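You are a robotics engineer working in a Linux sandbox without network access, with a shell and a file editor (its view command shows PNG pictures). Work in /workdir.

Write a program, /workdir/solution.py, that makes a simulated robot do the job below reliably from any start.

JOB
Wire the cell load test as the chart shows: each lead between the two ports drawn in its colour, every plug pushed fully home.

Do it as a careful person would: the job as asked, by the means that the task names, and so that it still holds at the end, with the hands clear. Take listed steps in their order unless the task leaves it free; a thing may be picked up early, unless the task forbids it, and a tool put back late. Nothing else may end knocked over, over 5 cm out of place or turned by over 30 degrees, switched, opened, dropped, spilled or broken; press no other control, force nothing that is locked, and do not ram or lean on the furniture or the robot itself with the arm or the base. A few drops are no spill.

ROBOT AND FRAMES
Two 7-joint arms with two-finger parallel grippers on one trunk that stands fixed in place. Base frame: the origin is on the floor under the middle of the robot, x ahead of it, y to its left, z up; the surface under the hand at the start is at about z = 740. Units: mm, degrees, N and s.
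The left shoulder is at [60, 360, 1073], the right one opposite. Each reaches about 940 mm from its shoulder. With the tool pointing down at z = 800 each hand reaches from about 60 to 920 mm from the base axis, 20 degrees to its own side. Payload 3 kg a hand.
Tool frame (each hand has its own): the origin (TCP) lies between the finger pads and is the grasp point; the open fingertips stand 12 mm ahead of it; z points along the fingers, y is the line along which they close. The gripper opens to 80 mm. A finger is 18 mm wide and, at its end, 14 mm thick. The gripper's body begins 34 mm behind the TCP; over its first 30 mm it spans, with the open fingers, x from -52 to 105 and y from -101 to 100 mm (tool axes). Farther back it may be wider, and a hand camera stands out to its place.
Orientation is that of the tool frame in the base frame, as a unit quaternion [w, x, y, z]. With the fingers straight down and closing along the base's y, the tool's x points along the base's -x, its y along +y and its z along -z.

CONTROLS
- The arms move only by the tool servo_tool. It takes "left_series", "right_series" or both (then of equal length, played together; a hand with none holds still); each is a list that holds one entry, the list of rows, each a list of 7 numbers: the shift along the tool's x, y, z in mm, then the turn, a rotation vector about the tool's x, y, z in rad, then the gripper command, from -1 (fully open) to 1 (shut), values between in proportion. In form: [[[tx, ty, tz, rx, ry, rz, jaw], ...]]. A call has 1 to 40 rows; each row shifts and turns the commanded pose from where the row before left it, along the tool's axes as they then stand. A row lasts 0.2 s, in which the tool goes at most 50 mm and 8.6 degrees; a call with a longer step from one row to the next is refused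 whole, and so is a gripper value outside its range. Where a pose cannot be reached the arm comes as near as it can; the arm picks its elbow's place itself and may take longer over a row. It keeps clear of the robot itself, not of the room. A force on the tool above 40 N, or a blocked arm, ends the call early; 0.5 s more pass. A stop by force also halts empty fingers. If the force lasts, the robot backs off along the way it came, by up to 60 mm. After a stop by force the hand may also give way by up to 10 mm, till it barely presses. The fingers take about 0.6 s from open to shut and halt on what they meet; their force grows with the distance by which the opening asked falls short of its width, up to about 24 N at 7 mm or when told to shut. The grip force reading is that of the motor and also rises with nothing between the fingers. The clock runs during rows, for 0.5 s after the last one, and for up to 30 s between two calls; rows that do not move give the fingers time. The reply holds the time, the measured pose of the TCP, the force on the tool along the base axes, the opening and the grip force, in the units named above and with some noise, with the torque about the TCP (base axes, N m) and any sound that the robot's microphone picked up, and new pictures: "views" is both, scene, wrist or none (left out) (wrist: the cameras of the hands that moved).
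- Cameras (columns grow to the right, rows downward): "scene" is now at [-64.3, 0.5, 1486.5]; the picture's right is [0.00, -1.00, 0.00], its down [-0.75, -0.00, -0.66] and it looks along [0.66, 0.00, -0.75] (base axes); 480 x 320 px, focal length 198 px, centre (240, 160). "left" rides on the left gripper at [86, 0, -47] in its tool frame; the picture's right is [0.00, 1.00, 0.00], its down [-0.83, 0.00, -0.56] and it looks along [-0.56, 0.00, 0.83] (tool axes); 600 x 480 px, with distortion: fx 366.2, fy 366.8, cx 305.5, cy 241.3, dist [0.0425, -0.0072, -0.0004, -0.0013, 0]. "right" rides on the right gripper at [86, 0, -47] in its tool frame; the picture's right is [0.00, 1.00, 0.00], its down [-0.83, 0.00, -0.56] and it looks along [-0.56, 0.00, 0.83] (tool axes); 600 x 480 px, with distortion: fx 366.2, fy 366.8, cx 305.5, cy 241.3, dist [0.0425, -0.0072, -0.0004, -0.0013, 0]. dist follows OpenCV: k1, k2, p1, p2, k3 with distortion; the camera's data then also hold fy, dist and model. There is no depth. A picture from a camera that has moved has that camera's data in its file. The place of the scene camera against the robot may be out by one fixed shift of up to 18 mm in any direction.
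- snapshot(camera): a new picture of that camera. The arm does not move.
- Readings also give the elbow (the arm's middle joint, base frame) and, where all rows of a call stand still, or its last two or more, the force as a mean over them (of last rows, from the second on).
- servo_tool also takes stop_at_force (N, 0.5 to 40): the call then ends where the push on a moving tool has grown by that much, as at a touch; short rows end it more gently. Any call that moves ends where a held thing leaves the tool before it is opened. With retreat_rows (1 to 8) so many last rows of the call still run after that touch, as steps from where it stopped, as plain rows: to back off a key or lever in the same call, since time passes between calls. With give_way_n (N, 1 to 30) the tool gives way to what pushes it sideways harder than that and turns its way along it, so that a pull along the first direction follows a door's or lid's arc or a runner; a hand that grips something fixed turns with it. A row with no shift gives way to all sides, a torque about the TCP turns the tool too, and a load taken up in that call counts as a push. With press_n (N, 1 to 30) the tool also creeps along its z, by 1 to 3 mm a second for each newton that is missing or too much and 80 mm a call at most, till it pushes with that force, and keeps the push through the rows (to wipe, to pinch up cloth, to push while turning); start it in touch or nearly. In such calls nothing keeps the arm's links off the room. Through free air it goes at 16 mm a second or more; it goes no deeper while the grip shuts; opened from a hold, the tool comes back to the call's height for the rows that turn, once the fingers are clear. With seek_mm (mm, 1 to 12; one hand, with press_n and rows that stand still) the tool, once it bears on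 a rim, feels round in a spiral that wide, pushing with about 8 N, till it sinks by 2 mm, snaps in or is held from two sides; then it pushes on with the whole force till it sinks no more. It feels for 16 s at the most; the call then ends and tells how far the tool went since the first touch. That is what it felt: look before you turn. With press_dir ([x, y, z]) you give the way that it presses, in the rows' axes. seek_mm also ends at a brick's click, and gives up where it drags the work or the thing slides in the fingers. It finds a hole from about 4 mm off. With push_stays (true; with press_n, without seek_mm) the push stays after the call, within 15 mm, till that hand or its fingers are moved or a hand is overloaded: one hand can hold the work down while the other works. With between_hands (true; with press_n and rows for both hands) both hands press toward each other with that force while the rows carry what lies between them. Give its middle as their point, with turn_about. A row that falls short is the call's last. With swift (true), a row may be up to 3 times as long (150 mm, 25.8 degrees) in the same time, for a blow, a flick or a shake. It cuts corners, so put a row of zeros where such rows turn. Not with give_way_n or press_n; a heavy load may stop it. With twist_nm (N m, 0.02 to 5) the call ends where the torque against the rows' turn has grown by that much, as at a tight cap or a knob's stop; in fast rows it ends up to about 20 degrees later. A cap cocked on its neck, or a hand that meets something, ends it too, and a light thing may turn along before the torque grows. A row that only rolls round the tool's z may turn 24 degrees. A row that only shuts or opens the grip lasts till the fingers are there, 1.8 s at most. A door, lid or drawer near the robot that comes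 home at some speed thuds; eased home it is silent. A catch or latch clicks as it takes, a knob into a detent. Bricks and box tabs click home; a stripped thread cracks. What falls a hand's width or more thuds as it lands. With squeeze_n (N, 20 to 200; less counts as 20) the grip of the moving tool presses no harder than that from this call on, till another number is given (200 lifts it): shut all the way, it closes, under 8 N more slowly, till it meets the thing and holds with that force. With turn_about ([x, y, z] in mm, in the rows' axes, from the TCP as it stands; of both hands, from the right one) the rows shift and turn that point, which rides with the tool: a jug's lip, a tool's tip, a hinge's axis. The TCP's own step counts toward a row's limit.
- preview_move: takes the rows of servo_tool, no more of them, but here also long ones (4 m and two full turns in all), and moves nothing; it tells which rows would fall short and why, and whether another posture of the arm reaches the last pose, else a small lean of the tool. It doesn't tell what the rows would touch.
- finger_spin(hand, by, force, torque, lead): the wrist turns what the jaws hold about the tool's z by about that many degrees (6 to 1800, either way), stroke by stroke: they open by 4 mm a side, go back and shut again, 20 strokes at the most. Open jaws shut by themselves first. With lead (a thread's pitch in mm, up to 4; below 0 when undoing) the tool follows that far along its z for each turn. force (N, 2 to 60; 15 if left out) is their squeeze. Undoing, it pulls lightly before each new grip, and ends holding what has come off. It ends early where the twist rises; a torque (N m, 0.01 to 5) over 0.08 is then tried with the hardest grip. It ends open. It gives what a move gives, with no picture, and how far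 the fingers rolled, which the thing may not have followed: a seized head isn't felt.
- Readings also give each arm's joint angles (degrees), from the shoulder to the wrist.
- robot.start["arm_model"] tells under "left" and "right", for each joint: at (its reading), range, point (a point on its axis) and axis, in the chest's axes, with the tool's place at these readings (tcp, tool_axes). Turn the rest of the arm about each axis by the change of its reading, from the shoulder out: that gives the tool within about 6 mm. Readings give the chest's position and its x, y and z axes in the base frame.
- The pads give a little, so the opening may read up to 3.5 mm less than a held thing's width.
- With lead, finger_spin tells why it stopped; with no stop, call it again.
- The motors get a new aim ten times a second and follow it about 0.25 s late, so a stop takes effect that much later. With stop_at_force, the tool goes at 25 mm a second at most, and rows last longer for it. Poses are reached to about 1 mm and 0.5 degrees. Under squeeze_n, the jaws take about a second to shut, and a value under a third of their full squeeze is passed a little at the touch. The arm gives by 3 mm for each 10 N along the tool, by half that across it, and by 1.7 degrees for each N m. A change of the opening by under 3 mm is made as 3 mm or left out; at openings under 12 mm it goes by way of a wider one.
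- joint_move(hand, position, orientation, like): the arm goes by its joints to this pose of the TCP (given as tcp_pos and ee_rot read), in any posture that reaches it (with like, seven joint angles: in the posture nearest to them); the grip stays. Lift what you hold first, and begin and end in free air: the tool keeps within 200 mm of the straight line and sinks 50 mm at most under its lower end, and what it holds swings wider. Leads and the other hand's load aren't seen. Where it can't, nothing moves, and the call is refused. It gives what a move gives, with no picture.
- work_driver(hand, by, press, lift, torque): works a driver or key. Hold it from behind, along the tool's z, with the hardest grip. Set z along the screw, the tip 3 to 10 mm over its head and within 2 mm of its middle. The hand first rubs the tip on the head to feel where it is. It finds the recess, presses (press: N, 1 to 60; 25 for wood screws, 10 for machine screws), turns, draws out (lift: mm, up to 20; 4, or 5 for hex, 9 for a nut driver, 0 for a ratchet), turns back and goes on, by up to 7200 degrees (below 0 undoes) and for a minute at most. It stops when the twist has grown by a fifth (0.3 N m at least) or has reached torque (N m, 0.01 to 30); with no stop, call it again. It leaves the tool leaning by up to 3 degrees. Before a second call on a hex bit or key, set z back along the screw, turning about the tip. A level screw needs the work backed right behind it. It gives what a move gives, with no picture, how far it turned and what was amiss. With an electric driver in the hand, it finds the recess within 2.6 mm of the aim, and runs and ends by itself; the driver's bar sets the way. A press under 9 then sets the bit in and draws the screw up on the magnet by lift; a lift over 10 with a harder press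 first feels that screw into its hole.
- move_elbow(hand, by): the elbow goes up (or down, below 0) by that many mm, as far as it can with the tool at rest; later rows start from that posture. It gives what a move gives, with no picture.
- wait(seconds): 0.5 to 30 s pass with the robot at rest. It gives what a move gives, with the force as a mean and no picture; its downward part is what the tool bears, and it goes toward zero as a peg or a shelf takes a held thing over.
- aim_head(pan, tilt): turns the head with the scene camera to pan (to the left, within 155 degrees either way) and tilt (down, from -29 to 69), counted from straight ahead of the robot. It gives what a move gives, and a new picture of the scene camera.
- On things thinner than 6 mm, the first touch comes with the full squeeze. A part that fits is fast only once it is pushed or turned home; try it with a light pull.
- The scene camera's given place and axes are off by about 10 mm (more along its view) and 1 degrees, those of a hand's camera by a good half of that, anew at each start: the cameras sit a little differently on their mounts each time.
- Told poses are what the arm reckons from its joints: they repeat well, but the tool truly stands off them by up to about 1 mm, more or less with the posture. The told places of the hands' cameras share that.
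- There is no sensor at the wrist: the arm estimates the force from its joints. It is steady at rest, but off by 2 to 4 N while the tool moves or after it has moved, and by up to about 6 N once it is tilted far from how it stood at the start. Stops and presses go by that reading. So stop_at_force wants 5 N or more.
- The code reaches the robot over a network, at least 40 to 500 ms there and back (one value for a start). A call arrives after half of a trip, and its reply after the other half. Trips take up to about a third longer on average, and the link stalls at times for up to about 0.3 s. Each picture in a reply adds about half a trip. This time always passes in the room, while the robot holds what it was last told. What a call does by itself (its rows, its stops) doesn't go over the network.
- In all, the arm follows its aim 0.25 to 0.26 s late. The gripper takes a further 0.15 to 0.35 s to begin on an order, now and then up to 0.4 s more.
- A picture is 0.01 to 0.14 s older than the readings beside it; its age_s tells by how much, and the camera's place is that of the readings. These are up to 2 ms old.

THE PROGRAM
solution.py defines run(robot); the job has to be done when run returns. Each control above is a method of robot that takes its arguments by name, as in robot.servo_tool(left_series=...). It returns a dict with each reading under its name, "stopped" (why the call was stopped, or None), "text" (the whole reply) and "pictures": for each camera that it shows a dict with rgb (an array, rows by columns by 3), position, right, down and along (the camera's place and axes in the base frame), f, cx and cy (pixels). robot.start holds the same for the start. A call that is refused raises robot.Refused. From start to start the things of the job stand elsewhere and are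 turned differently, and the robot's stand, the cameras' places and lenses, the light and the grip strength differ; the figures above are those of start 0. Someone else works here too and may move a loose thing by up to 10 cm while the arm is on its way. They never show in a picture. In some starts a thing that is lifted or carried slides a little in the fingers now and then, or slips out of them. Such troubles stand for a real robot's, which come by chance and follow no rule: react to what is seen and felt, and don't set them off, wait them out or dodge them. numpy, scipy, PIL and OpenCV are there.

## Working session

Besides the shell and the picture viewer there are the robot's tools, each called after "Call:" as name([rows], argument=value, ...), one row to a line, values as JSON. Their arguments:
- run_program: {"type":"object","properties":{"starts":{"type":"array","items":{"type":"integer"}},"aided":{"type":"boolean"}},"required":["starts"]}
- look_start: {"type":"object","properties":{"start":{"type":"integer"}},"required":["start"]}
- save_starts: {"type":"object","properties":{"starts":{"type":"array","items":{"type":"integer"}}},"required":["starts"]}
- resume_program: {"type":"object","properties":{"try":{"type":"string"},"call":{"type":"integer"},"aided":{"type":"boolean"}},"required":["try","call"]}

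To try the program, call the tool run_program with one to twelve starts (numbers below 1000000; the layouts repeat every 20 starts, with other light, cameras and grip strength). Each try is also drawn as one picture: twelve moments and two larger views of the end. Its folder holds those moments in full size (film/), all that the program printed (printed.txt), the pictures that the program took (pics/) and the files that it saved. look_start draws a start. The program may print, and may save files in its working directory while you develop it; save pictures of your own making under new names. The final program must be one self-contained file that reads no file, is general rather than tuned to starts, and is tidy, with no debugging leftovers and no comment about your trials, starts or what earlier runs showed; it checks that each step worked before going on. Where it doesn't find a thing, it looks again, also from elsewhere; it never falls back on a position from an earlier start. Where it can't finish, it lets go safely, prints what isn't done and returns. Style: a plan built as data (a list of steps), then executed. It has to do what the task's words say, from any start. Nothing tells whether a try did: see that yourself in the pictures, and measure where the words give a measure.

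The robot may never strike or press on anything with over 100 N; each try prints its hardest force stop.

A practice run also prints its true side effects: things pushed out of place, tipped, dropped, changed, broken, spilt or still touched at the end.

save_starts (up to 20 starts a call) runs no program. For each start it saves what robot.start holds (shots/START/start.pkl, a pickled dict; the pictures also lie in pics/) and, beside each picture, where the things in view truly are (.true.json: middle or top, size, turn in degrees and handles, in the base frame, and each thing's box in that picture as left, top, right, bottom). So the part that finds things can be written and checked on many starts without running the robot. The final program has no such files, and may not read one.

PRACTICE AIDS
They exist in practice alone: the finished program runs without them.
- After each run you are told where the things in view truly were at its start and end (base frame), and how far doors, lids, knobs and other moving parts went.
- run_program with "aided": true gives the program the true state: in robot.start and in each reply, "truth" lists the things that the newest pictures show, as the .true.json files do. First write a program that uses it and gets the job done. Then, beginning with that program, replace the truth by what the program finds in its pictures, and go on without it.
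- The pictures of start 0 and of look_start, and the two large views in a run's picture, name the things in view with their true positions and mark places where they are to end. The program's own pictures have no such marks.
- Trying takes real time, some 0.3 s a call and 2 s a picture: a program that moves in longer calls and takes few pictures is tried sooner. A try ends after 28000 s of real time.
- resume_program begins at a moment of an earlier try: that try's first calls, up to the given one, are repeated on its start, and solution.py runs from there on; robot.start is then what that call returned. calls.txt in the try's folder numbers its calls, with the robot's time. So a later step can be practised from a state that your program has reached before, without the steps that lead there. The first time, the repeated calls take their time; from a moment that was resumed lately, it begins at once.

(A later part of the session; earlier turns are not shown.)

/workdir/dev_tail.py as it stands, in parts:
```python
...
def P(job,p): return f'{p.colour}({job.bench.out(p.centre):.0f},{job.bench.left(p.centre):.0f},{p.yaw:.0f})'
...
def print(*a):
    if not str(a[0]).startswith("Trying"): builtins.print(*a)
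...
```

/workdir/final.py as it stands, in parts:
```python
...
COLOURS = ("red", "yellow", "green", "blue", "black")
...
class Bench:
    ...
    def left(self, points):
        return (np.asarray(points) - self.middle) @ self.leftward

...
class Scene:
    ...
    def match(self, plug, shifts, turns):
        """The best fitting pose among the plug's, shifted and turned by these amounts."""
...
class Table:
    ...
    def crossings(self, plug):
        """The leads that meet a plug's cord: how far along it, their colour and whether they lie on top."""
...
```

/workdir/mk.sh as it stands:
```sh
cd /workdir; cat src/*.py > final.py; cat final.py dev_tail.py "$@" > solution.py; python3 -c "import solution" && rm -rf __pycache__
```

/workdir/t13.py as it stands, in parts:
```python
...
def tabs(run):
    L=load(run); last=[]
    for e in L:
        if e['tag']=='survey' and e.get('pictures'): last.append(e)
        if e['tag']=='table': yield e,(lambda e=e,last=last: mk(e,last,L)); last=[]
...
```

View /workdir/view/m.png

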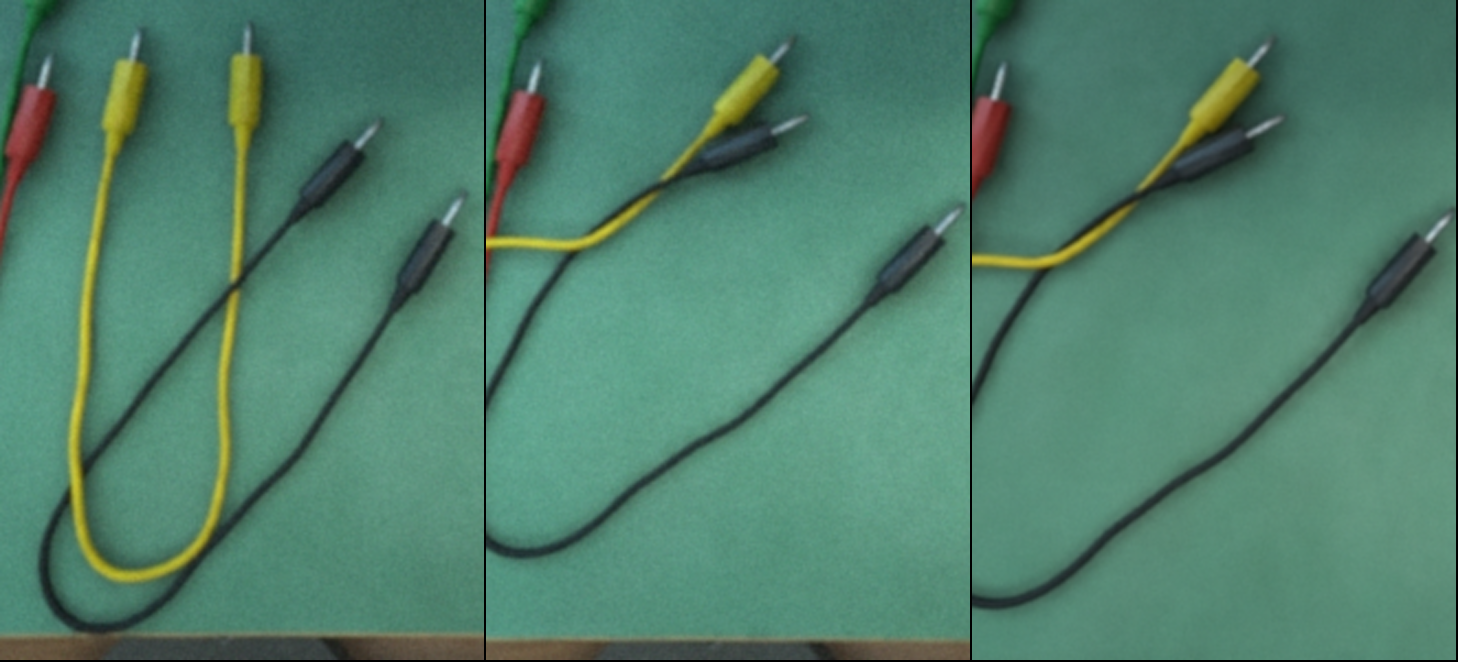

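```bash
cd /workdir && nproc; cat t22.py | head -30; cat > t54.py <<'E'
from t22 import *
import os,re,multiprocessing as mp
cv2.setNumThreads(1)
def work(run):
    out=[]
    try:
        for e,f in tabs(run):
            t=f(); loose=[p for c in COLOURS for p in t.loose[c]]
            cr={p:t.crossings(p) for p in loose}
            under={(p.colour,c) for p in loose for _,c,top in cr[p] if top}
            w=[(p.colour,round(float(t.bench.left(p.centre))),int(pl),c) for p in loose for pl,c,top in cr[p] if top and (c,p.colour) in under]
            if w: out.append((run,e['n'],w))
    except Exception as x: out.append((run,'ERR',str(x)))
    return out
if __name__=='__main__':
    runs=[r for r in sorted(os.listdir('runs')) if re.match(r'0(35|38|40|41|43)_start\d+$',r) and r not in('038_start129','038_start149')]
    with mp.Pool(os.cpu_count()) as P:
        for o in P.imap(work,runs):
            for x in o: print(*x,flush=True)
E
OMP_NUM_THREADS=1 OPENBLAS_NUM_THREADS=1 timeout 570 python3 t54.py
```

```text
2
from t13 import *
import time
def fmt(steps): return ' '.join(f'{x.action[:2]}-{x.colour[:3]}{x.arguments[1] if len(x.arguments)>1 else ""}' for x in steps)
if __name__=='__main__':
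  for a in sys.argv[1:]:
    run,_,sel=a.partition(':')
    for i,(e,f) in enumerate(tabs(run)):
        if (not sel and i==0) or str(e['n']) in sel.split(','):
            t0=time.time(); t=f(); t1=time.time(); p=Planner(t,Counter()); s=p.plan()
            print(run[-2:],e['n'],f'{t1-t0:.1f} {time.time()-t1:.1f}',fmt(s))
035_start103 47 [('yellow', -18, 138, 'black'), ('yellow', 34, 216, 'black'), ('black', -64, 101, 'yellow'), ('black', -115, 251, 'yellow')]
035_start103 64 [('yellow', -32, 53, 'black'), ('yellow', 34, 300, 'black'), ('black', -61, 48, 'yellow')]
035_start111 64 [('yellow', -42, 33, 'black'), ('black', -40, 51, 'yellow'), ('black', -116, 303, 'yellow')]
035_start111 78 [('yellow', 182, 156, 'black'), ('black', -77, 174, 'yellow')]
035_start116 47 [('yellow', -29, 99, 'black'), ('yellow', 21, 255, 'black'), ('black', -74, 122, 'yellow'), ('black', -125, 230, 'yellow')]
035_start116 64 [('yellow', -29, 65, 'black'), ('yellow', -29, 99, 'black'), ('yellow', 21, 255, 'black'), ('yellow', 21, 289, 'black'), ('black', -74, 122, 'yellow'), ('black', -126, 230, 'yellow')]
035_start116 81 [('yellow', -29, 99, 'black'), ('yellow', 21, 254, 'black'), ('black', -74, 122, 'yellow'), ('black', -126, 230, 'yellow')]
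035_start116 98 [('yellow', -35, 44, 'black'), ('black', -123, 325, 'yellow'), ('black', -15, 29, 'yellow')]
035_start118 47 [('red', 71, 163, 'yellow'), ('red', 123, 189, 'yellow'), ('yellow', 17, 72, 'red'), ('yellow', -30, 277, 'red')]
035_start118 64 [('red', 71, 164, 'yellow'), ('red', 123, 189, 'yellow'), ('yellow', -30, 278, 'red'), ('yellow', 13, 74, 'red')]
035_start118 81 [('red', 71, 163, 'yellow'), ('red', 123, 189, 'yellow'), ('yellow', 16, 73, 'red'), ('yellow', -30, 278, 'red')]
035_start118 98 [('red', 71, 163, 'yellow'), ('red', 123, 189, 'yellow'), ('yellow', 16, 73, 'red'), ('yellow', -30, 280, 'red')]
035_start118 119 [('red', 71, 163, 'yellow'), ('red', 122, 189, 'yellow'), ('yellow', 17, 70, 'red'), ('yellow', -30, 281, 'red')]
035_start118 136 [('red', 70, 295, 'yellow'), ('red', 122, 58, 'yellow'), ('yellow', 28, 7, 'red')]
035_start126 47 [('red', 56, 77, 'yellow'), ('red', 105, 275, 'yellow'), ('yellow', 3, 121, 'red'), ('yellow', -47, 231, 'red')]
035_start126 64 [('red', 56, 77, 'yellow'), ('red', 104, 274, 'yellow'), ('yellow', -47, 230, 'red'), ('yellow', 3, 121, 'red')]
035_start126 85 [('red', 56, 76, 'yellow'), ('red', 104, 274, 'yellow'), ('yellow', 3, 121, 'red'), ('yellow', -47, 231, 'red')]
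038_start136 65 [('yellow', -30, 100, 'black'), ('yellow', 20, 255, 'black'), ('black', -126, 229, 'yellow'), ('black', -75, 122, 'yellow')]
038_start136 82 [('yellow', 20, 256, 'black'), ('yellow', -30, 98, 'black'), ('black', -74, 122, 'yellow'), ('black', -127, 231, 'yellow')]
038_start136 100 [('yellow', 20, 256, 'black'), ('yellow', -30, 98, 'black'), ('black', -75, 122, 'yellow'), ('black', -127, 232, 'yellow')]
038_start136 117 [('yellow', -30, 98, 'black'), ('yellow', 20, 256, 'black'), ('black', -75, 122, 'yellow'), ('black', -127, 232, 'yellow')]
038_start136 134 [('yellow', -36, 45, 'black'), ('black', -18, 28, 'yellow'), ('black', -128, 329, 'yellow')]
038_start136 205 [('red', 63, 71, 'black'), ('red', 63, 94, 'black'), ('black', -114, 248, 'red'), ('black', 130, 105, 'red')]
038_start156 47 [('yellow', 22, 254, 'black'), ('yellow', -28, 100, 'black'), ('black', -74, 122, 'yellow'), ('black', -125, 229, 'yellow')]
038_start156 65 [('yellow', -29, 100, 'black'), ('yellow', 22, 254, 'black'), ('black', -125, 229, 'yellow'), ('black', -74, 124, 'yellow')]
038_start156 82 [('yellow', -29, 99, 'black'), ('yellow', 22, 255, 'black'), ('black', -72, 123, 'yellow'), ('black', -127, 232, 'yellow')]
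038_start156 99 [('yellow', -37, 40, 'black'), ('black', -19, 28, 'yellow')]
040_start163 47 [('yellow', 34, 218, 'black'), ('yellow', -16, 138, 'black'), ('black', -64, 104, 'yellow'), ('black', -114, 252, 'yellow')]
040_start165 47 [('blue', -205, 119, 'black'), ('blue', -257, 231, 'black'), ('black', -140, 92, 'blue'), ('black', -95, 262, 'blue')]
040_start165 64 [('blue', -205, 118, 'black'), ('blue', -257, 232, 'black'), ('black', -140, 91, 'blue'), ('black', -95, 261, 'blue')]
040_start165 81 [('blue', -205, 118, 'black'), ('blue', -257, 231, 'black'), ('black', -140, 91, 'blue'), ('black', -95, 261, 'blue')]
040_start165 98 [('blue', -190, 36, 'black'), ('blue', -257, 315, 'black'), ('black', -145, 53, 'blue')]
040_start176 47 [('yellow', -31, 100, 'black'), ('yellow', 20, 254, 'black'), ('black', -74, 123, 'yellow'), ('black', -127, 230, 'yellow')]
040_start176 64 [('yellow', -31, 100, 'black'), ('yellow', 20, 254, 'black'), ('black', -75, 121, 'yellow'), ('black', -127, 231, 'yellow')]
040_start176 81 [('yellow', -31, 100, 'black'), ('yellow', 19, 254, 'black'), ('black', -127, 231, 'yellow'), ('black', -74, 118, 'yellow')]
040_start176 98 [('yellow', -31, 51, 'black'), ('yellow', 20, 303, 'black'), ('black', -70, 42, 'yellow')]
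040_start176 109 [('yellow', -31, 56, 'black'), ('yellow', 20, 298, 'black'), ('black', -71, 40, 'yellow')]
040_start176 120 [('yellow', -30, 57, 'black'), ('yellow', 20, 297, 'black'), ('black', -71, 38, 'yellow')]
040_start176 133 [('yellow', -9, 298, 'black'), ('yellow', -85, 56, 'black'), ('black', -138, 36, 'yellow')]
040_start178 47 [('red', 70, 164, 'yellow'), ('red', 122, 189, 'yellow'), ('yellow', 15, 73, 'red'), ('yellow', -31, 280, 'red')]
040_start178 64 [('red', 122, 189, 'yellow'), ('red', 70, 162, 'yellow'), ('yellow', 16, 73, 'red'), ('yellow', -31, 279, 'red')]
040_start178 81 [('red', 122, 189, 'yellow'), ('red', 70, 163, 'yellow'), ('yellow', 16, 73, 'red'), ('yellow', -31, 278, 'red')]
040_start178 98 [('red', 122, 189, 'yellow'), ('red', 70, 162, 'yellow'), ('yellow', 15, 72, 'red'), ('yellow', -31, 281, 'red')]
040_start178 115 [('red', 70, 163, 'yellow'), ('red', 122, 192, 'yellow'), ('yellow', 15, 71, 'red'), ('yellow', -31, 281, 'red')]
040_start178 133 [('red', 70, 164, 'yellow'), ('red', 121, 189, 'yellow'), ('yellow', -31, 281, 'red'), ('yellow', 15, 72, 'red')]
040_start178 150 [('red', 70, 163, 'yellow'), ('red', 122, 189, 'yellow'), ('yellow', 15, 69, 'red'), ('yellow', -31, 282, 'red')]
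040_start178 167 [('red', 70, 293, 'yellow'), ('red', 121, 57, 'yellow'), ('yellow', 28, 8, 'red')]
041_start161 47 [('red', 64, 230, 'green'), ('red', 64, 309, 'green'), ('red', 114, 47, 'green'), ('red', 114, 126, 'green'), ('green', 168, 120, 'red'), ('green', 168, 209, 'red'), ('green', 215, 142, 'red'), ('green', 215, 231, 'red')]
041_start161 64 [('red', 65, 230, 'green'), ('red', 65, 308, 'green'), ('red', 114, 48, 'green'), ('red', 114, 127, 'green'), ('green', 168, 120, 'red'), ('green', 168, 209, 'red'), ('green', 215, 142, 'red'), ('green', 215, 231, 'red')]
041_start161 81 [('red', 64, 230, 'green'), ('red', 64, 308, 'green'), ('red', 114, 47, 'green'), ('red', 114, 126, 'green'), ('green', 168, 120, 'red'), ('green', 168, 209, 'red'), ('green', 215, 142, 'red'), ('green', 215, 231, 'red')]
041_start166 47 [('red', 105, 277, 'yellow'), ('yellow', 4, 121, 'red'), ('yellow', -46, 231, 'red')]
041_start171 64 [('yellow', -41, 29, 'black'), ('black', -40, 51, 'yellow'), ('black', -115, 302, 'yellow')]
041_start171 182 [('red', 61, 13, 'green'), ('red', 61, 13, 'black'), ('red', 107, 338, 'black'), ('green', 58, 191, 'red'), ('green', 109, 157, 'red'), ('black', 109, 14, 'red')]
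041_start179 47 [('red', 59, 116, 'yellow'), ('red', 110, 242, 'yellow'), ('yellow', 20, 123, 'red'), ('yellow', -35, 230, 'red')]
041_start179 64 [('red', 59, 112, 'yellow'), ('red', 110, 245, 'yellow'), ('yellow', -35, 231, 'red'), ('yellow', 20, 122, 'red')]
041_start179 81 [('red', 59, 112, 'yellow'), ('red', 110, 248, 'yellow'), ('yellow', -35, 231, 'red'), ('yellow', 21, 123, 'red')]
041_start179 95 [('red', 58, 114, 'yellow'), ('red', 110, 245, 'yellow'), ('yellow', -35, 230, 'red'), ('yellow', 20, 123, 'red')]
041_start179 112 [('red', 58, 112, 'yellow'), ('red', 109, 246, 'yellow'), ('yellow', 21, 121, 'red'), ('yellow', -31, 229, 'red')]
041_start179 129 [('red', 58, 110, 'yellow'), ('red', 109, 249, 'yellow'), ('yellow', -35, 231, 'red'), ('yellow', 20, 123, 'red')]
041_start179 146 [('red', 69, 49, 'yellow'), ('red', 69, 158, 'yellow'), ('red', 69, 324, 'yellow'), ('red', 122, 31, 'yellow'), ('red', 122, 199, 'yellow'), ('red', 122, 315, 'yellow'), ('yellow', 72, 96, 'red')]
043_start181 47 [('red', 63, 230, 'green'), ('red', 63, 309, 'green'), ('red', 113, 47, 'green'), ('red', 113, 125, 'green'), ('green', 166, 120, 'red'), ('green', 166, 209, 'red'), ('green', 214, 141, 'red'), ('green', 214, 230, 'red')]
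043_start181 64 [('red', 64, 230, 'green'), ('red', 64, 309, 'green'), ('red', 113, 47, 'green'), ('red', 113, 126, 'green'), ('green', 167, 120, 'red'), ('green', 167, 209, 'red'), ('green', 214, 142, 'red'), ('green', 214, 230, 'red')]
043_start181 81 [('red', 64, 229, 'green'), ('red', 64, 307, 'green'), ('red', 113, 47, 'green'), ('red', 113, 126, 'green'), ('green', 167, 120, 'red'), ('green', 167, 209, 'red'), ('green', 214, 142, 'red'), ('green', 214, 230, 'red')]
```

```bash
cd /workdir && sh mk.sh && cp final.py solution.py && rm -rf src_v10 && cp -r src src_v10 && wc -l solution.py && awk 'length>120' solution.py; grep -n -i "open(\|pickle\|truth\|debug\|todo\|start [0-9]\|layout\|earlier\|trial" solution.py; grep -n "print(" solution.py; python3 - <<'E'
import ast,re,collections
src=open('/workdir/solution.py').read(); T=ast.parse(src)
names=collections.Counter(re.findall(r'[A-Za-z_][A-Za-z_0-9]*',src))
defs=[n.name for n in ast.walk(T) if isinstance(n,(ast.FunctionDef,ast.ClassDef))]
defs+=[t.id for n in ast.walk(T) if isinstance(n,ast.Assign) for x in n.targets for t in ast.walk(x) if isinstance(t,ast.Name)]
defs+=[a.asname or a.name for n in ast.walk(T) if isinstance(n,(ast.Import,ast.ImportFrom)) for a in n.names]
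print('used once:',sorted({d for d in defs if names[d]<2}))
E
diff <(cat src_v9/*.py) solution.py
```

```text
1627 solution.py
1096:            print(f"The {hand} arm stays as it is: {refusal}")
1595:                print(f"Trying again: {trouble}.")
1625:            print(f"Stopped: {trouble}.")
1627:    print(f"Not done: {', '.join(undone)}." if undone else "All ten plugs are home as the chart shows.")
used once: ['run']
45c45,46
< LONGEST_STRETCH = 700.0
---
> SHORTEST_STRETCH, LONGEST_STRETCH = 275.0, 700.0        # closer in, the wrist flips over
> EASY_POSTURE = [0.0, -30.0, 0.0, 150.0, 0.0, 60.0, 0.0]
729c730,731
<     return low <= wrap(yaw) <= high and stretch(hand, position, axes) < LONGEST_STRETCH and not knocks
---
>     in_reach = SHORTEST_STRETCH < stretch(hand, position, axes) < LONGEST_STRETCH
>     return low <= wrap(yaw) <= high and in_reach and not knocks
813c815
<         if not taut and bench.out(end) > 60.0 and abs(bench.left(end)) < MAT_LEFT:
---
>         if not taut and 60.0 < bench.out(end) < MAT_FRONT + 50.0 and abs(bench.left(end)) < MAT_LEFT:
1083a1086,1097
>     def twisted(self, hand):
>         """Whether the joints that roll the shoulder, upper arm and forearm have wound far round."""
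>         return np.abs(self.reply[f"{hand}_joint angles"])[[0, 2, 4]].max() > 100.0
> 
>     def untwist(self, hand, position):
>         """Goes by the joints to the easy posture, with the fingers down at this place."""
>         try:
>             self.call("joint_move", hand=hand, position=position.tolist(), orientation=[0.0, 0.0, 1.0, 0.0],
>                       like=EASY_POSTURE)
>         except self.robot.Refused as refusal:
>             print(f"The {hand} arm stays as it is: {refusal}")
> 
1158a1173
> WIDEST_GAP = 0.7            # a plug that stands out farther than this is not home
1210,1212c1225,1237
<         place = np.array([420.0, 430.0 * SIDE[hand], 1050.0])
<         if self.rig.miss(hand, place) > 10.0:
<             self.rig.move(hand, (place, attitude()))
---
>         """Takes a hand out of the way, and there puts its arm right if that has got into an awkward posture."""
>         rig, place = self.rig, np.array([420.0, 430.0 * SIDE[hand], 1050.0])
>         if rig.miss(hand, place) > 10.0:
>             rig.move(hand, (place, attitude()))
>         if (rig.twisted(hand) or rig.miss(hand, place) > 30.0) and rig.pose(hand)[0][2] > CLEAR_Z - 30.0:
>             rig.untwist(hand, place)
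> 
>     def aim(self, hand, pose):
>         """Brings a hand's camera to a pose, by way of the parking place if the arm has trouble with it."""
>         self.rig.move(hand, pose, rest=1)
>         if self.rig.twisted(hand) or self.rig.miss(hand, pose[0]) > 10.0:
>             self.park(hand)
>             self.rig.move(hand, pose, rest=1)
1255c1280
<                 self.rig.move(hand, camera_pose(target, distance, self.bench.yaw, tilt), rest=1)
---
>                 self.aim(hand, camera_pose(target, distance, self.bench.yaw, tilt))
1274c1299
<                 self.rig.move(hand, camera_pose(middle, 160.0, yaw, 0.0), rest=1)
---
>                 self.aim(hand, camera_pose(middle, 160.0, yaw, 0.0))
1276,1277c1301
<                 self.home -= {socket for socket in sockets if gap_at_socket(view, self.rows[hand], socket)
<                               > (1.5 if self.tried["push", socket] else 0.7)}
---
>                 self.home -= {socket for socket in sockets if gap_at_socket(view, self.rows[hand], socket) > WIDEST_GAP}
1556c1580
<             if self.tried["push", socket] < 2:
---
>             if self.tried["push", socket] < 3:
```

Call:
run_program(starts=[240,241,242,243,244,245,246,247,248,249])

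```text
start 240: the program ran to its end; ended at 756 s after 259 calls; force stops 0; side effects: none; picture: runs/044_start240/film.png
truly, at the start (base frame, mm): yellow test lead middle [491.0, -36.0, 743.0]; yellow test plug middle [598.0, 27.0, 746.0], turned -72.0 degrees; yellow test plug middle [614.0, -23.0, 746.0], turned -72.0 degrees; blue test lead middle [412.0, -198.0, 743.0]; blue test plug middle [530.0, -154.0, 746.0], turned -84.0 degrees; blue test plug middle [532.0, -207.0, 746.0], turned -76.0 degrees; red test lead middle [526.0, 98.0, 743.0]; red test plug middle [644.0, 133.0, 746.0], turned -86.0 degrees; red test plug middle [648.0, 81.0, 746.0], turned -86.0 degrees; green test lead middle [479.0, 206.0, 743.0]; green test plug middle [585.0, 269.0, 746.0], turned -71.0 degrees; green test plug middle [602.0, 219.0, 746.0], turned -71.0 degrees; black test lead middle [488.0, -167.0, 743.0]; black test plug middle [596.0, -108.0, 746.0], turned -73.0 degrees; black test plug middle [611.0, -157.0, 746.0], turned -73.0 degrees; orange director element middle [537.0, -356.0, 753.0], turned -87.0 degrees
truly, at the end (base frame, mm): yellow test lead middle [603.0, 203.0, 754.0]; yellow test plug middle [718.0, 130.0, 766.0], turned -90.0 degrees; blue test lead middle [612.0, 144.0, 752.0]; blue test plug middle [718.0, 90.0, 766.0], turned -90.0 degrees; red test lead middle [601.0, -9.0, 752.0]; red test plug middle [718.0, 50.0, 766.0], turned -90.0 degrees; red test plug middle [719.0, -66.0, 766.0], turned -90.0 degrees; green test lead middle [600.0, -143.0, 752.0]; green test plug middle [719.0, -106.0, 766.0], turned -90.0 degrees; green test plug middle [719.0, -182.0, 766.0], turned -90.0 degrees; black test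 lead middle [615.0, -105.0, 753.0]; black test plug middle [718.0, 10.0, 766.0], turned -90.0 degrees; black test plug middle [719.0, -222.0, 766.0], turned -90.0 degrees; green director element middle [537.0, -417.0, 753.0], turned -94.0 degrees; black dipole element middle [537.0, -478.0, 757.0], turned -88.0 degrees; orange director element middle [537.0, -356.0, 753.0], turned -87.0 degrees
All ten plugs are home as the chart shows.

start 241: the program ran to its end; ended at 774 s after 278 calls; force stops 0; side effects: none; picture: runs/044_start241/film.png
truly, at the start (base frame, mm): yellow test lead middle [578.0, -130.0, 743.0]; yellow test plug middle [687.0, -71.0, 746.0], turned -74.0 degrees; yellow test plug middle [701.0, -120.0, 746.0], turned -74.0 degrees; blue test lead middle [424.0, -228.0, 739.0]; blue test plug middle [544.0, -201.0, 746.0], turned -89.0 degrees; blue test plug middle [545.0, -253.0, 746.0], turned -89.0 degrees; red test lead middle [583.0, 41.0, 744.0]; red test plug middle [705.0, 23.0, 746.0], turned -113.0 degrees; red test plug middle [685.0, -26.0, 746.0], turned -104.0 degrees; green test lead middle [574.0, 59.0, 744.0]; green test plug middle [674.0, 130.0, 746.0], turned -69.0 degrees; green test plug middle [695.0, 83.0, 746.0], turned -67.0 degrees; black test lead middle [614.0, -270.0, 743.0]; black test plug middle [729.0, -239.0, 746.0], turned -87.0 degrees; black test plug middle [731.0, -290.0, 746.0], turned -87.0 degrees; orange director element middle [587.0, -456.0, 753.0], turned -87.0 degrees
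truly, at the end (base frame, mm): yellow test lead middle [651.0, 91.0, 752.0]; yellow test plug middle [768.0, 146.0, 766.0], turned -90.0 degrees; yellow test plug middle [768.0, 30.0, 766.0], turned -90.0 degrees; blue test lead middle [651.0, 50.0, 753.0]; blue test plug middle [768.0, 106.0, 766.0], turned -90.0 degrees; blue test plug middle [769.0, -10.0, 766.0], turned -90.0 degrees; red test lead middle [651.0, -106.0, 752.0]; red test plug middle [768.0, -50.0, 766.0], turned -90.0 degrees; red test plug middle [768.0, -166.0, 766.0], turned -90.0 degrees; green test lead middle [650.0, -244.0, 752.0]; green test plug middle [769.0, -206.0, 766.0], turned -90.0 degrees; green test plug middle [769.0, -282.0, 766.0], turned -90.0 degrees; black test lead middle [666.0, -202.0, 750.0]; black test plug middle [769.0, -90.0, 766.0], turned -90.0 degrees; black test plug middle [769.0, -322.0, 766.0], turned -90.0 degrees; orange director element middle [587.0, -456.0, 753.0], turned -87.0 degrees
All ten plugs are home as the chart shows.

start 242: the program ran to its end; ended at 745 s after 264 calls; force stops 0; side effects: none; picture: runs/044_start242/film.png
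truly, at the start (base frame, mm): yellow test lead middle [516.0, -21.0, 743.0]; yellow test plug middle [637.0, 1.0, 746.0], turned -92.0 degrees; yellow test plug middle [636.0, -50.0, 746.0], turned -91.0 degrees; blue test lead middle [438.0, -76.0, 741.0]; blue test plug middle [561.0, -60.0, 746.0], turned -88.0 degrees; blue test plug middle [555.0, -111.0, 746.0], turned -96.0 degrees; red test lead middle [562.0, 63.0, 743.0]; red test plug middle [681.0, 94.0, 746.0], turned -87.0 degrees; red test plug middle [683.0, 42.0, 746.0], turned -87.0 degrees; green test lead middle [567.0, 305.0, 743.0]; green test plug middle [683.0, 264.0, 746.0], turned -122.0 degrees; green test plug middle [656.0, 220.0, 746.0], turned -122.0 degrees; black test lead middle [582.0, -92.0, 742.0]; black test plug middle [706.0, -64.0, 746.0], turned -111.0 degrees; black test plug middle [687.0, -113.0, 746.0], turned -111.0 degrees; orange director element middle [587.0, -356.0, 753.0], turned -87.0 degrees
truly, at the end (base frame, mm): yellow test lead middle [651.0, 189.0, 752.0]; yellow test plug middle [768.0, 130.0, 766.0], turned -90.0 degrees; blue test lead middle [651.0, 151.0, 753.0]; blue test plug middle [768.0, 90.0, 766.0], turned -90.0 degrees; red test lead middle [651.0, -10.0, 753.0]; red test plug middle [768.0, 50.0, 766.0], turned -90.0 degrees; red test plug middle [769.0, -66.0, 766.0], turned -90.0 degrees; green test lead middle [650.0, -146.0, 752.0]; green test plug middle [768.0, -106.0, 766.0], turned -90.0 degrees; green test plug middle [769.0, -182.0, 766.0], turned -90.0 degrees; black test lead middle [668.0, -116.0, 752.0]; black test plug middle [768.0, 10.0, 766.0], turned -90.0 degrees; black test plug middle [769.0, -222.0, 766.0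], turned -90.0 degrees; aerial boom middle [485.0, -566.0, 747.0], turned -90.0 degrees; green director element middle [587.0, -417.0, 753.0], turned -94.0 degrees; black dipole element middle [587.0, -478.0, 757.0], turned -88.0 degrees
All ten plugs are home as the chart shows.

start 243: the program ran to its end; ended at 841 s after 261 calls; force stops 0; side effects: none; picture: runs/044_start243/film.png
truly, at the start (base frame, mm): yellow test lead middle [520.0, -44.0, 743.0]; yellow test plug middle [637.0, -3.0, 746.0], turned -83.0 degrees; yellow test plug middle [642.0, -53.0, 746.0], turned -83.0 degrees; blue test lead middle [436.0, -187.0, 743.0]; blue test plug middle [558.0, -167.0, 746.0], turned -93.0 degrees; blue test plug middle [555.0, -219.0, 746.0], turned -93.0 degrees; red test lead middle [466.0, 62.0, 744.0]; red test plug middle [583.0, 99.0, 746.0], turned -82.0 degrees; red test plug middle [589.0, 47.0, 746.0], turned -86.0 degrees; green test lead middle [496.0, 121.0, 743.0]; green test plug middle [595.0, 194.0, 746.0], turned -65.0 degrees; green test plug middle [617.0, 147.0, 746.0], turned -68.0 degrees; black test lead middle [548.0, -98.0, 743.0]; black test plug middle [670.0, -104.0, 746.0], turned -101.0 degrees; black test plug middle [658.0, -154.0, 746.0], turned -106.0 degrees; orange director element middle [537.0, -406.0, 753.0], turned -87.0 degrees
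truly, at the end (base frame, mm): yellow test lead middle [603.0, 125.0, 758.0]; yellow test plug middle [718.0, 196.0, 766.0], turned 90.0 degrees; yellow test plug middle [718.0, 80.0, 766.0], turned -90.0 degrees; blue test lead middle [613.0, 94.0, 752.0]; blue test plug middle [718.0, 40.0, 766.0], turned -90.0 degrees; blue test plug middle [718.0, 156.0, 766.0], turned -89.0 degrees; red test lead middle [601.0, -61.0, 752.0]; red test plug middle [718.0, 0.0, 766.0], turned -90.0 degrees; red test plug middle [719.0, -116.0, 766.0], turned -90.0 degrees; green test lead middle [600.0, -187.0, 752.0]; green test plug middle [719.0, -156.0, 766.0], turned -90.0 degrees; green test plug middle [719.0, -232.0, 766.0], turned -90.0 degrees; black test lead middle [615.0, -160.0, 752.0]; black test plug middle [718.0, -40.0, 766.0], turned -89.0 degrees; black test plug middle [719.0, -272.0, 766.0], turned -91.0 degrees; orange director element middle [537.0, -406.0, 753.0], turned -87.0 degrees
All ten plugs are home as the chart shows.

start 244: the program ran to its end; ended at 828 s after 291 calls; force stops 0; side effects: none; picture: runs/044_start244/film.png
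truly, at the start (base frame, mm): yellow test lead middle [491.0, -64.0, 743.0]; yellow test plug middle [614.0, -67.0, 746.0], turned -103.0 degrees; yellow test plug middle [602.0, -118.0, 746.0], turned -104.0 degrees; blue test lead middle [426.0, -354.0, 743.0]; blue test plug middle [508.0, -263.0, 746.0], turned -54.0 degrees; blue test plug middle [539.0, -305.0, 746.0], turned -54.0 degrees; red test lead middle [414.0, -24.0, 744.0]; red test plug middle [535.0, -19.0, 746.0], turned -73.0 degrees; green test lead middle [443.0, 106.0, 743.0]; green test plug middle [564.0, 130.0, 746.0], turned -91.0 degrees; green test plug middle [563.0, 78.0, 746.0], turned -91.0 degrees; black test lead middle [501.0, -265.0, 743.0]; black test plug middle [618.0, -226.0, 746.0], turned -84.0 degrees; black test plug middle [624.0, -278.0, 746.0], turned -84.0 degrees; orange director element middle [487.0, -456.0, 753.0], turned -87.0 degrees; dipole lid middle [592.0, -455.0, 746.0], turned -82.0 degrees
truly, at the end (base frame, mm): yellow test lead middle [554.0, 102.0, 752.0]; yellow test plug middle [668.0, 146.0, 766.0], turned -90.0 degrees; yellow test plug middle [668.0, 30.0, 766.0], turned -91.0 degrees; blue test lead middle [563.0, 47.0, 753.0]; blue test plug middle [668.0, -10.0, 766.0], turned -90.0 degrees; blue test plug middle [668.0, 106.0, 766.0], turned -90.0 degrees; red test lead middle [551.0, -109.0, 753.0]; red test plug middle [668.0, -50.0, 766.0], turned -90.0 degrees; red test plug middle [668.0, -166.0, 766.0], turned -90.0 degrees; green test lead middle [549.0, -242.0, 758.0]; green test plug middle [668.0, -206.0, 766.0], turned -90.0 degrees; green test plug middle [668.0, -282.0, 766.0], turned -90.0 degrees; black test lead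 middle [566.0, -210.0, 755.0]; black test plug middle [668.0, -90.0, 766.0], turned -90.0 degrees; black test plug middle [668.0, -322.0, 766.0], turned -90.0 degrees; orange director element middle [487.0, -456.0, 753.0], turned -87.0 degrees
Trying again: the blue lead was held back.
All ten plugs are home as the chart shows.

start 245: the program ran to its end; ended at 728 s after 273 calls; force stops 0; side effects: none; picture: runs/044_start245/film.png
truly, at the start (base frame, mm): yellow test lead middle [425.0, -104.0, 743.0]; yellow test plug middle [546.0, -78.0, 746.0], turned -66.0 degrees; blue test lead middle [450.0, -259.0, 743.0]; blue test plug middle [572.0, -246.0, 746.0], turned -96.0 degrees; blue test plug middle [567.0, -298.0, 746.0], turned -96.0 degrees; red test lead middle [496.0, -45.0, 743.0]; red test plug middle [615.0, -7.0, 746.0], turned -83.0 degrees; red test plug middle [617.0, -60.0, 746.0], turned -84.0 degrees; green test lead middle [468.0, 147.0, 743.0]; green test plug middle [587.0, 180.0, 746.0], turned -87.0 degrees; green test plug middle [590.0, 128.0, 746.0], turned -87.0 degrees; black test lead middle [488.0, -211.0, 743.0]; black test plug middle [581.0, -130.0, 746.0], turned -61.0 degrees; black test plug middle [606.0, -176.0, 746.0], turned -61.0 degrees; orange director element middle [487.0, -406.0, 753.0], turned -87.0 degrees; dipole lid middle [592.0, -405.0, 746.0], turned -82.0 degrees
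truly, at the end (base frame, mm): yellow test lead middle [553.0, 149.0, 751.0]; yellow test plug middle [668.0, 196.0, 766.0], turned -90.0 degrees; yellow test plug middle [668.0, 80.0, 766.0], turned -90.0 degrees; blue test lead middle [562.0, 104.0, 758.0]; blue test plug middle [668.0, 40.0, 766.0], turned -90.0 degrees; blue test plug middle [668.0, 156.0, 766.0], turned -90.0 degrees; red test lead middle [551.0, -59.0, 752.0]; red test plug middle [668.0, 0.0, 766.0], turned -90.0 degrees; red test plug middle [668.0, -116.0, 766.0], turned -90.0 degrees; green test lead middle [550.0, -192.0, 752.0]; green test plug middle [668.0, -156.0, 766.0], turned -90.0 degrees; green test plug middle [668.0, -232.0, 766.0], turned -90.0 degrees; black test lead middle [565.0, -154.0, 753.0]; black test plug middle [668.0, -40.0, 766.0], turned -90.0 degrees; black test plug middle [668.0, -272.0, 766.0], turned -91.0 degrees; orange director element middle [487.0, -406.0, 753.0], turned -87.0 degrees
All ten plugs are home as the chart shows.

start 246: the program ran to its end; ended at 1025 s after 383 calls; force stops 0; side effects: none; picture: runs/044_start246/film.png
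truly, at the start (base frame, mm): yellow test lead middle [460.0, -127.0, 743.0]; yellow test plug middle [582.0, -137.0, 746.0], turned -105.0 degrees; yellow test plug middle [569.0, -187.0, 746.0], turned -105.0 degrees; blue test lead middle [466.0, -406.0, 743.0]; blue test plug middle [577.0, -353.0, 746.0], turned -77.0 degrees; blue test plug middle [589.0, -404.0, 746.0], turned -77.0 degrees; red test lead middle [496.0, -94.0, 743.0]; red test plug middle [600.0, -30.0, 746.0], turned -72.0 degrees; red test plug middle [619.0, -79.0, 746.0], turned -71.0 degrees; green test lead middle [477.0, 35.0, 743.0]; green test plug middle [593.0, 76.0, 746.0], turned -82.0 degrees; green test plug middle [600.0, 25.0, 746.0], turned -82.0 degrees; black test lead middle [418.0, -202.0, 743.0]; black test plug middle [537.0, -235.0, 746.0], turned -118.0 degrees; black test plug middle [512.0, -281.0, 746.0], turned -118.0 degrees; orange director element middle [487.0, -506.0, 753.0], turned -87.0 degrees
truly, at the end (base frame, mm): yellow test lead middle [572.0, -6.0, 751.0]; yellow test plug middle [668.0, 96.0, 766.0], turned -90.0 degrees; yellow test plug middle [668.0, -20.0, 766.0], turned -90.0 degrees; blue test lead middle [563.0, 2.0, 762.0]; blue test plug middle [668.0, 56.0, 766.0], turned 90.0 degrees; blue test plug middle [668.0, -60.0, 766.0], turned -90.0 degrees; red test lead middle [590.0, -125.0, 762.0]; red test plug middle [669.0, -100.0, 766.0], turned 93.0 degrees; red test plug middle [669.0, -216.0, 766.0], turned 90.0 degrees; green test lead middle [550.0, -294.0, 751.0]; green test plug middle [669.0, -256.0, 766.0], turned -90.0 degrees; green test plug middle [669.0, -332.0, 766.0], turned -90.0 degrees; black test lead middle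 [567.0, -255.0, 750.0]; black test plug middle [669.0, -140.0, 766.0], turned -90.0 degrees; black test plug middle [669.0, -372.0, 766.0], turned -90.0 degrees; orange director element middle [487.0, -506.0, 753.0], turned -87.0 degrees
Trying again: something is in the way of the fingers.
Trying again: something is in the way of the fingers.
Trying again: something is in the way of the fingers.
Trying again: something is in the way of the fingers.
Trying again: something is in the way of the fingers.
Trying again: something is in the way of the fingers.
Trying again: something is in the way of the fingers.
Trying again: something is in the way of the fingers.
All ten plugs are home as the chart shows.

start 247: the program ran to its end; ended at 688 s after 234 calls; force stops 0; side effects: none; picture: runs/044_start247/film.png
truly, at the start (base frame, mm): yellow test lead middle [491.0, -58.0, 743.0]; yellow test plug middle [614.0, -47.0, 746.0], turned -97.0 degrees; yellow test plug middle [608.0, -98.0, 746.0], turned -97.0 degrees; blue test lead middle [454.0, -313.0, 743.0]; blue test plug middle [574.0, -283.0, 746.0], turned -88.0 degrees; blue test plug middle [575.0, -335.0, 746.0], turned -88.0 degrees; red test lead middle [481.0, 27.0, 743.0]; red test plug middle [595.0, 74.0, 746.0], turned -80.0 degrees; red test plug middle [604.0, 22.0, 746.0], turned -80.0 degrees; green test lead middle [458.0, 199.0, 743.0]; green test plug middle [580.0, 218.0, 746.0], turned -93.0 degrees; green test plug middle [577.0, 166.0, 746.0], turned -93.0 degrees; black test lead middle [396.0, -113.0, 743.0]; black test plug middle [518.0, -97.0, 746.0], turned -95.0 degrees; black test plug middle [514.0, -149.0, 746.0], turned -95.0 degrees;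 orange director element middle [487.0, -406.0, 753.0], turned -87.0 degrees
truly, at the end (base frame, mm): yellow test lead middle [552.0, 141.0, 750.0]; yellow test plug middle [668.0, 196.0, 766.0], turned -90.0 degrees; yellow test plug middle [668.0, 80.0, 766.0], turned -90.0 degrees; blue test lead middle [563.0, 92.0, 753.0]; blue test plug middle [668.0, 40.0, 766.0], turned -90.0 degrees; blue test plug middle [668.0, 156.0, 766.0], turned -90.0 degrees; red test lead middle [551.0, -59.0, 752.0]; red test plug middle [668.0, 0.0, 766.0], turned -90.0 degrees; red test plug middle [668.0, -116.0, 766.0], turned -90.0 degrees; green test lead middle [550.0, -195.0, 750.0]; green test plug middle [669.0, -156.0, 766.0], turned -90.0 degrees; green test plug middle [669.0, -232.0, 766.0], turned -90.0 degrees; black test lead middle [566.0, -155.0, 753.0]; black test plug middle [669.0, -40.0, 766.0], turned -90.0 degrees; black test plug middle [669.0, -272.0, 766.0], turned -90.0 degrees; orange director element middle [487.0, -406.0, 753.0], turned -87.0 degrees
All ten plugs are home as the chart shows.

start 248: the program ran to its end; ended at 1076 s after 307 calls; force stops 0; side effects: none; picture: runs/044_start248/film.png
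truly, at the start (base frame, mm): yellow test lead middle [604.0, -16.0, 745.0]; yellow test plug middle [716.0, 34.0, 746.0], turned -78.0 degrees; yellow test plug middle [726.0, -17.0, 746.0], turned -78.0 degrees; blue test lead middle [551.0, -290.0, 743.0]; blue test plug middle [648.0, -213.0, 746.0], turned -64.0 degrees; blue test plug middle [670.0, -260.0, 746.0], turned -64.0 degrees; red test lead middle [519.0, 90.0, 743.0]; red test plug middle [630.0, 145.0, 746.0], turned -76.0 degrees; red test plug middle [641.0, 94.0, 746.0], turned -76.0 degrees; green test lead middle [538.0, 195.0, 743.0]; green test plug middle [654.0, 237.0, 746.0], turned -82.0 degrees; green test plug middle [661.0, 185.0, 746.0], turned -82.0 degrees; black test lead middle [454.0, 30.0, 742.0]; black test plug middle [576.0, 46.0, 746.0], turned -93.0 degrees; black test plug middle [572.0, -5.0, 746.0], turned -98.0 degrees; orange director element middle [587.0, -356.0, 753.0], turned -87.0 degrees
truly, at the end (base frame, mm): yellow test lead middle [653.0, 185.0, 755.0]; yellow test plug middle [768.0, 130.0, 766.0], turned -90.0 degrees; blue test lead middle [651.0, 145.0, 752.0]; blue test plug middle [768.0, 90.0, 766.0], turned -90.0 degrees; red test lead middle [652.0, -12.0, 752.0]; red test plug middle [768.0, 50.0, 766.0], turned -90.0 degrees; red test plug middle [768.0, -66.0, 766.0], turned -90.0 degrees; green test lead middle [650.0, -145.0, 751.0]; green test plug middle [768.0, -106.0, 766.0], turned -90.0 degrees; green test plug middle [769.0, -182.0, 766.0], turned -90.0 degrees; black test lead middle [686.0, -105.0, 766.0]; black test plug middle [769.0, -222.0, 766.0], turned 90.0 degrees; black test plug middle [768.0, 10.0, 766.0], turned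 -90.0 degrees; aerial boom middle [485.0, -566.0, 747.0], turned -90.0 degrees; black dipole element middle [587.0, -478.0, 757.0], turned -88.0 degrees; green director element middle [587.0, -417.0, 753.0], turned -94.0 degrees
All ten plugs are home as the chart shows.

start 249: the program ran to its end; ended at 998 s after 317 calls; force stops 0; side effects: none; picture: runs/044_start249/film.png
truly, at the start (base frame, mm): yellow test lead middle [511.0, 55.0, 743.0]; yellow test plug middle [632.0, 70.0, 746.0], turned -92.0 degrees; yellow test plug middle [631.0, 18.0, 746.0], turned -93.0 degrees; blue test lead middle [402.0, -146.0, 743.0]; red test lead middle [430.0, 206.0, 744.0]; red test plug middle [553.0, 196.0, 746.0], turned -104.0 degrees; red test plug middle [538.0, 147.0, 746.0], turned -109.0 degrees; green test lead middle [448.0, 264.0, 743.0]; green test plug middle [566.0, 297.0, 746.0], turned -86.0 degrees; green test plug middle [569.0, 245.0, 746.0], turned -93.0 degrees; black test lead middle [435.0, -15.0, 743.0]; dipole lid middle [592.0, -305.0, 746.0], turned -82.0 degrees; wiring chart middle [914.0, 62.0, 873.0], turned -90.0 degrees; orange director element middle [487.0, -306.0, 753.0], turned -87.0 degrees; green director element middle [487.0, -367.0, 753.0], turned -94.0 degrees
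truly, at the end (base frame, mm): yellow test lead middle [551.0, 237.0, 752.0]; yellow test plug middle [668.0, 180.0, 766.0], turned -90.0 degrees; blue test lead middle [562.0, 196.0, 754.0]; blue test plug middle [668.0, 140.0, 766.0], turned -90.0 degrees; red test lead middle [566.0, 30.0, 756.0]; red test plug middle [668.0, 100.0, 766.0], turned 95.0 degrees; red test plug middle [668.0, -16.0, 766.0], turned 90.0 degrees; green test lead middle [550.0, -95.0, 752.0]; green test plug middle [668.0, -56.0, 766.0], turned -90.0 degrees; green test plug middle [668.0, -132.0, 766.0], turned -90.0 degrees; black test lead middle [566.0, -56.0, 752.0]; black test plug middle [668.0, 60.0, 766.0], turned -90.0 degrees; black test plug middle [668.0, -172.0, 766.0], turned -90.0 degrees; black dipole element middle [487.0, -429.0, 757.0], turned -88.0 degrees; purple director element middle [487.0, -490.0, 753.0], turned -92.0 degrees; green director element middle [487.0, -367.0, 753.0], turned -94.0 degrees
Trying again: the red plug did not snap into CELL OUT+.
All ten plugs are home as the chart shows.
```

```bash
cd /workdir && cmp final.py solution.py && echo same && wc -l solution.py && ls
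```

```text
same
1627 solution.py
P0.pkl
a.txt
b.txt
cal0.pkl
camx.py
cross.pkl
dev_tail.py
dl.py
e30.py
e31.py
e32.py
e33.py
ed.py
exp_tail.py
final.py
inhand.pkl
joints.pkl
lib0.py
lib1.py
mk.sh
mont.py
pics
res.py
res_tail.py
runs
seated.pkl
shots
solution.py
src
src_v10
src_v2
src_v3
src_v4
src_v5
src_v6
src_v7
src_v8
src_v9
start0
t1.py
t10.py
t11.py
t12.py
t13.py
t14.py
t2.py
t20.py
t21.py
t22.py
t23.py
t24.py
t25.py
t26.py
t27.py
t28.py
t29.py
t3.py
t30.py
t31.py
t32.py
t33.py
t34.py
t35.py
t36.py
t37.py
t38.py
t39.py
t4.py
t40.py
t41.py
t42.py
t43.py
t44.py
t45.py
t46.py
t47.py
t48.py
t49.py
t5.py
t50.py
t51.py
t52.py
t53.py
t54.py
t6.py
t7.py
t8.py
t9.py
tr.sh
tt.sh
view
vp.py
vt.py
x1.py
x2.py
x3.py
x4.py
x5.py
x6.py
```

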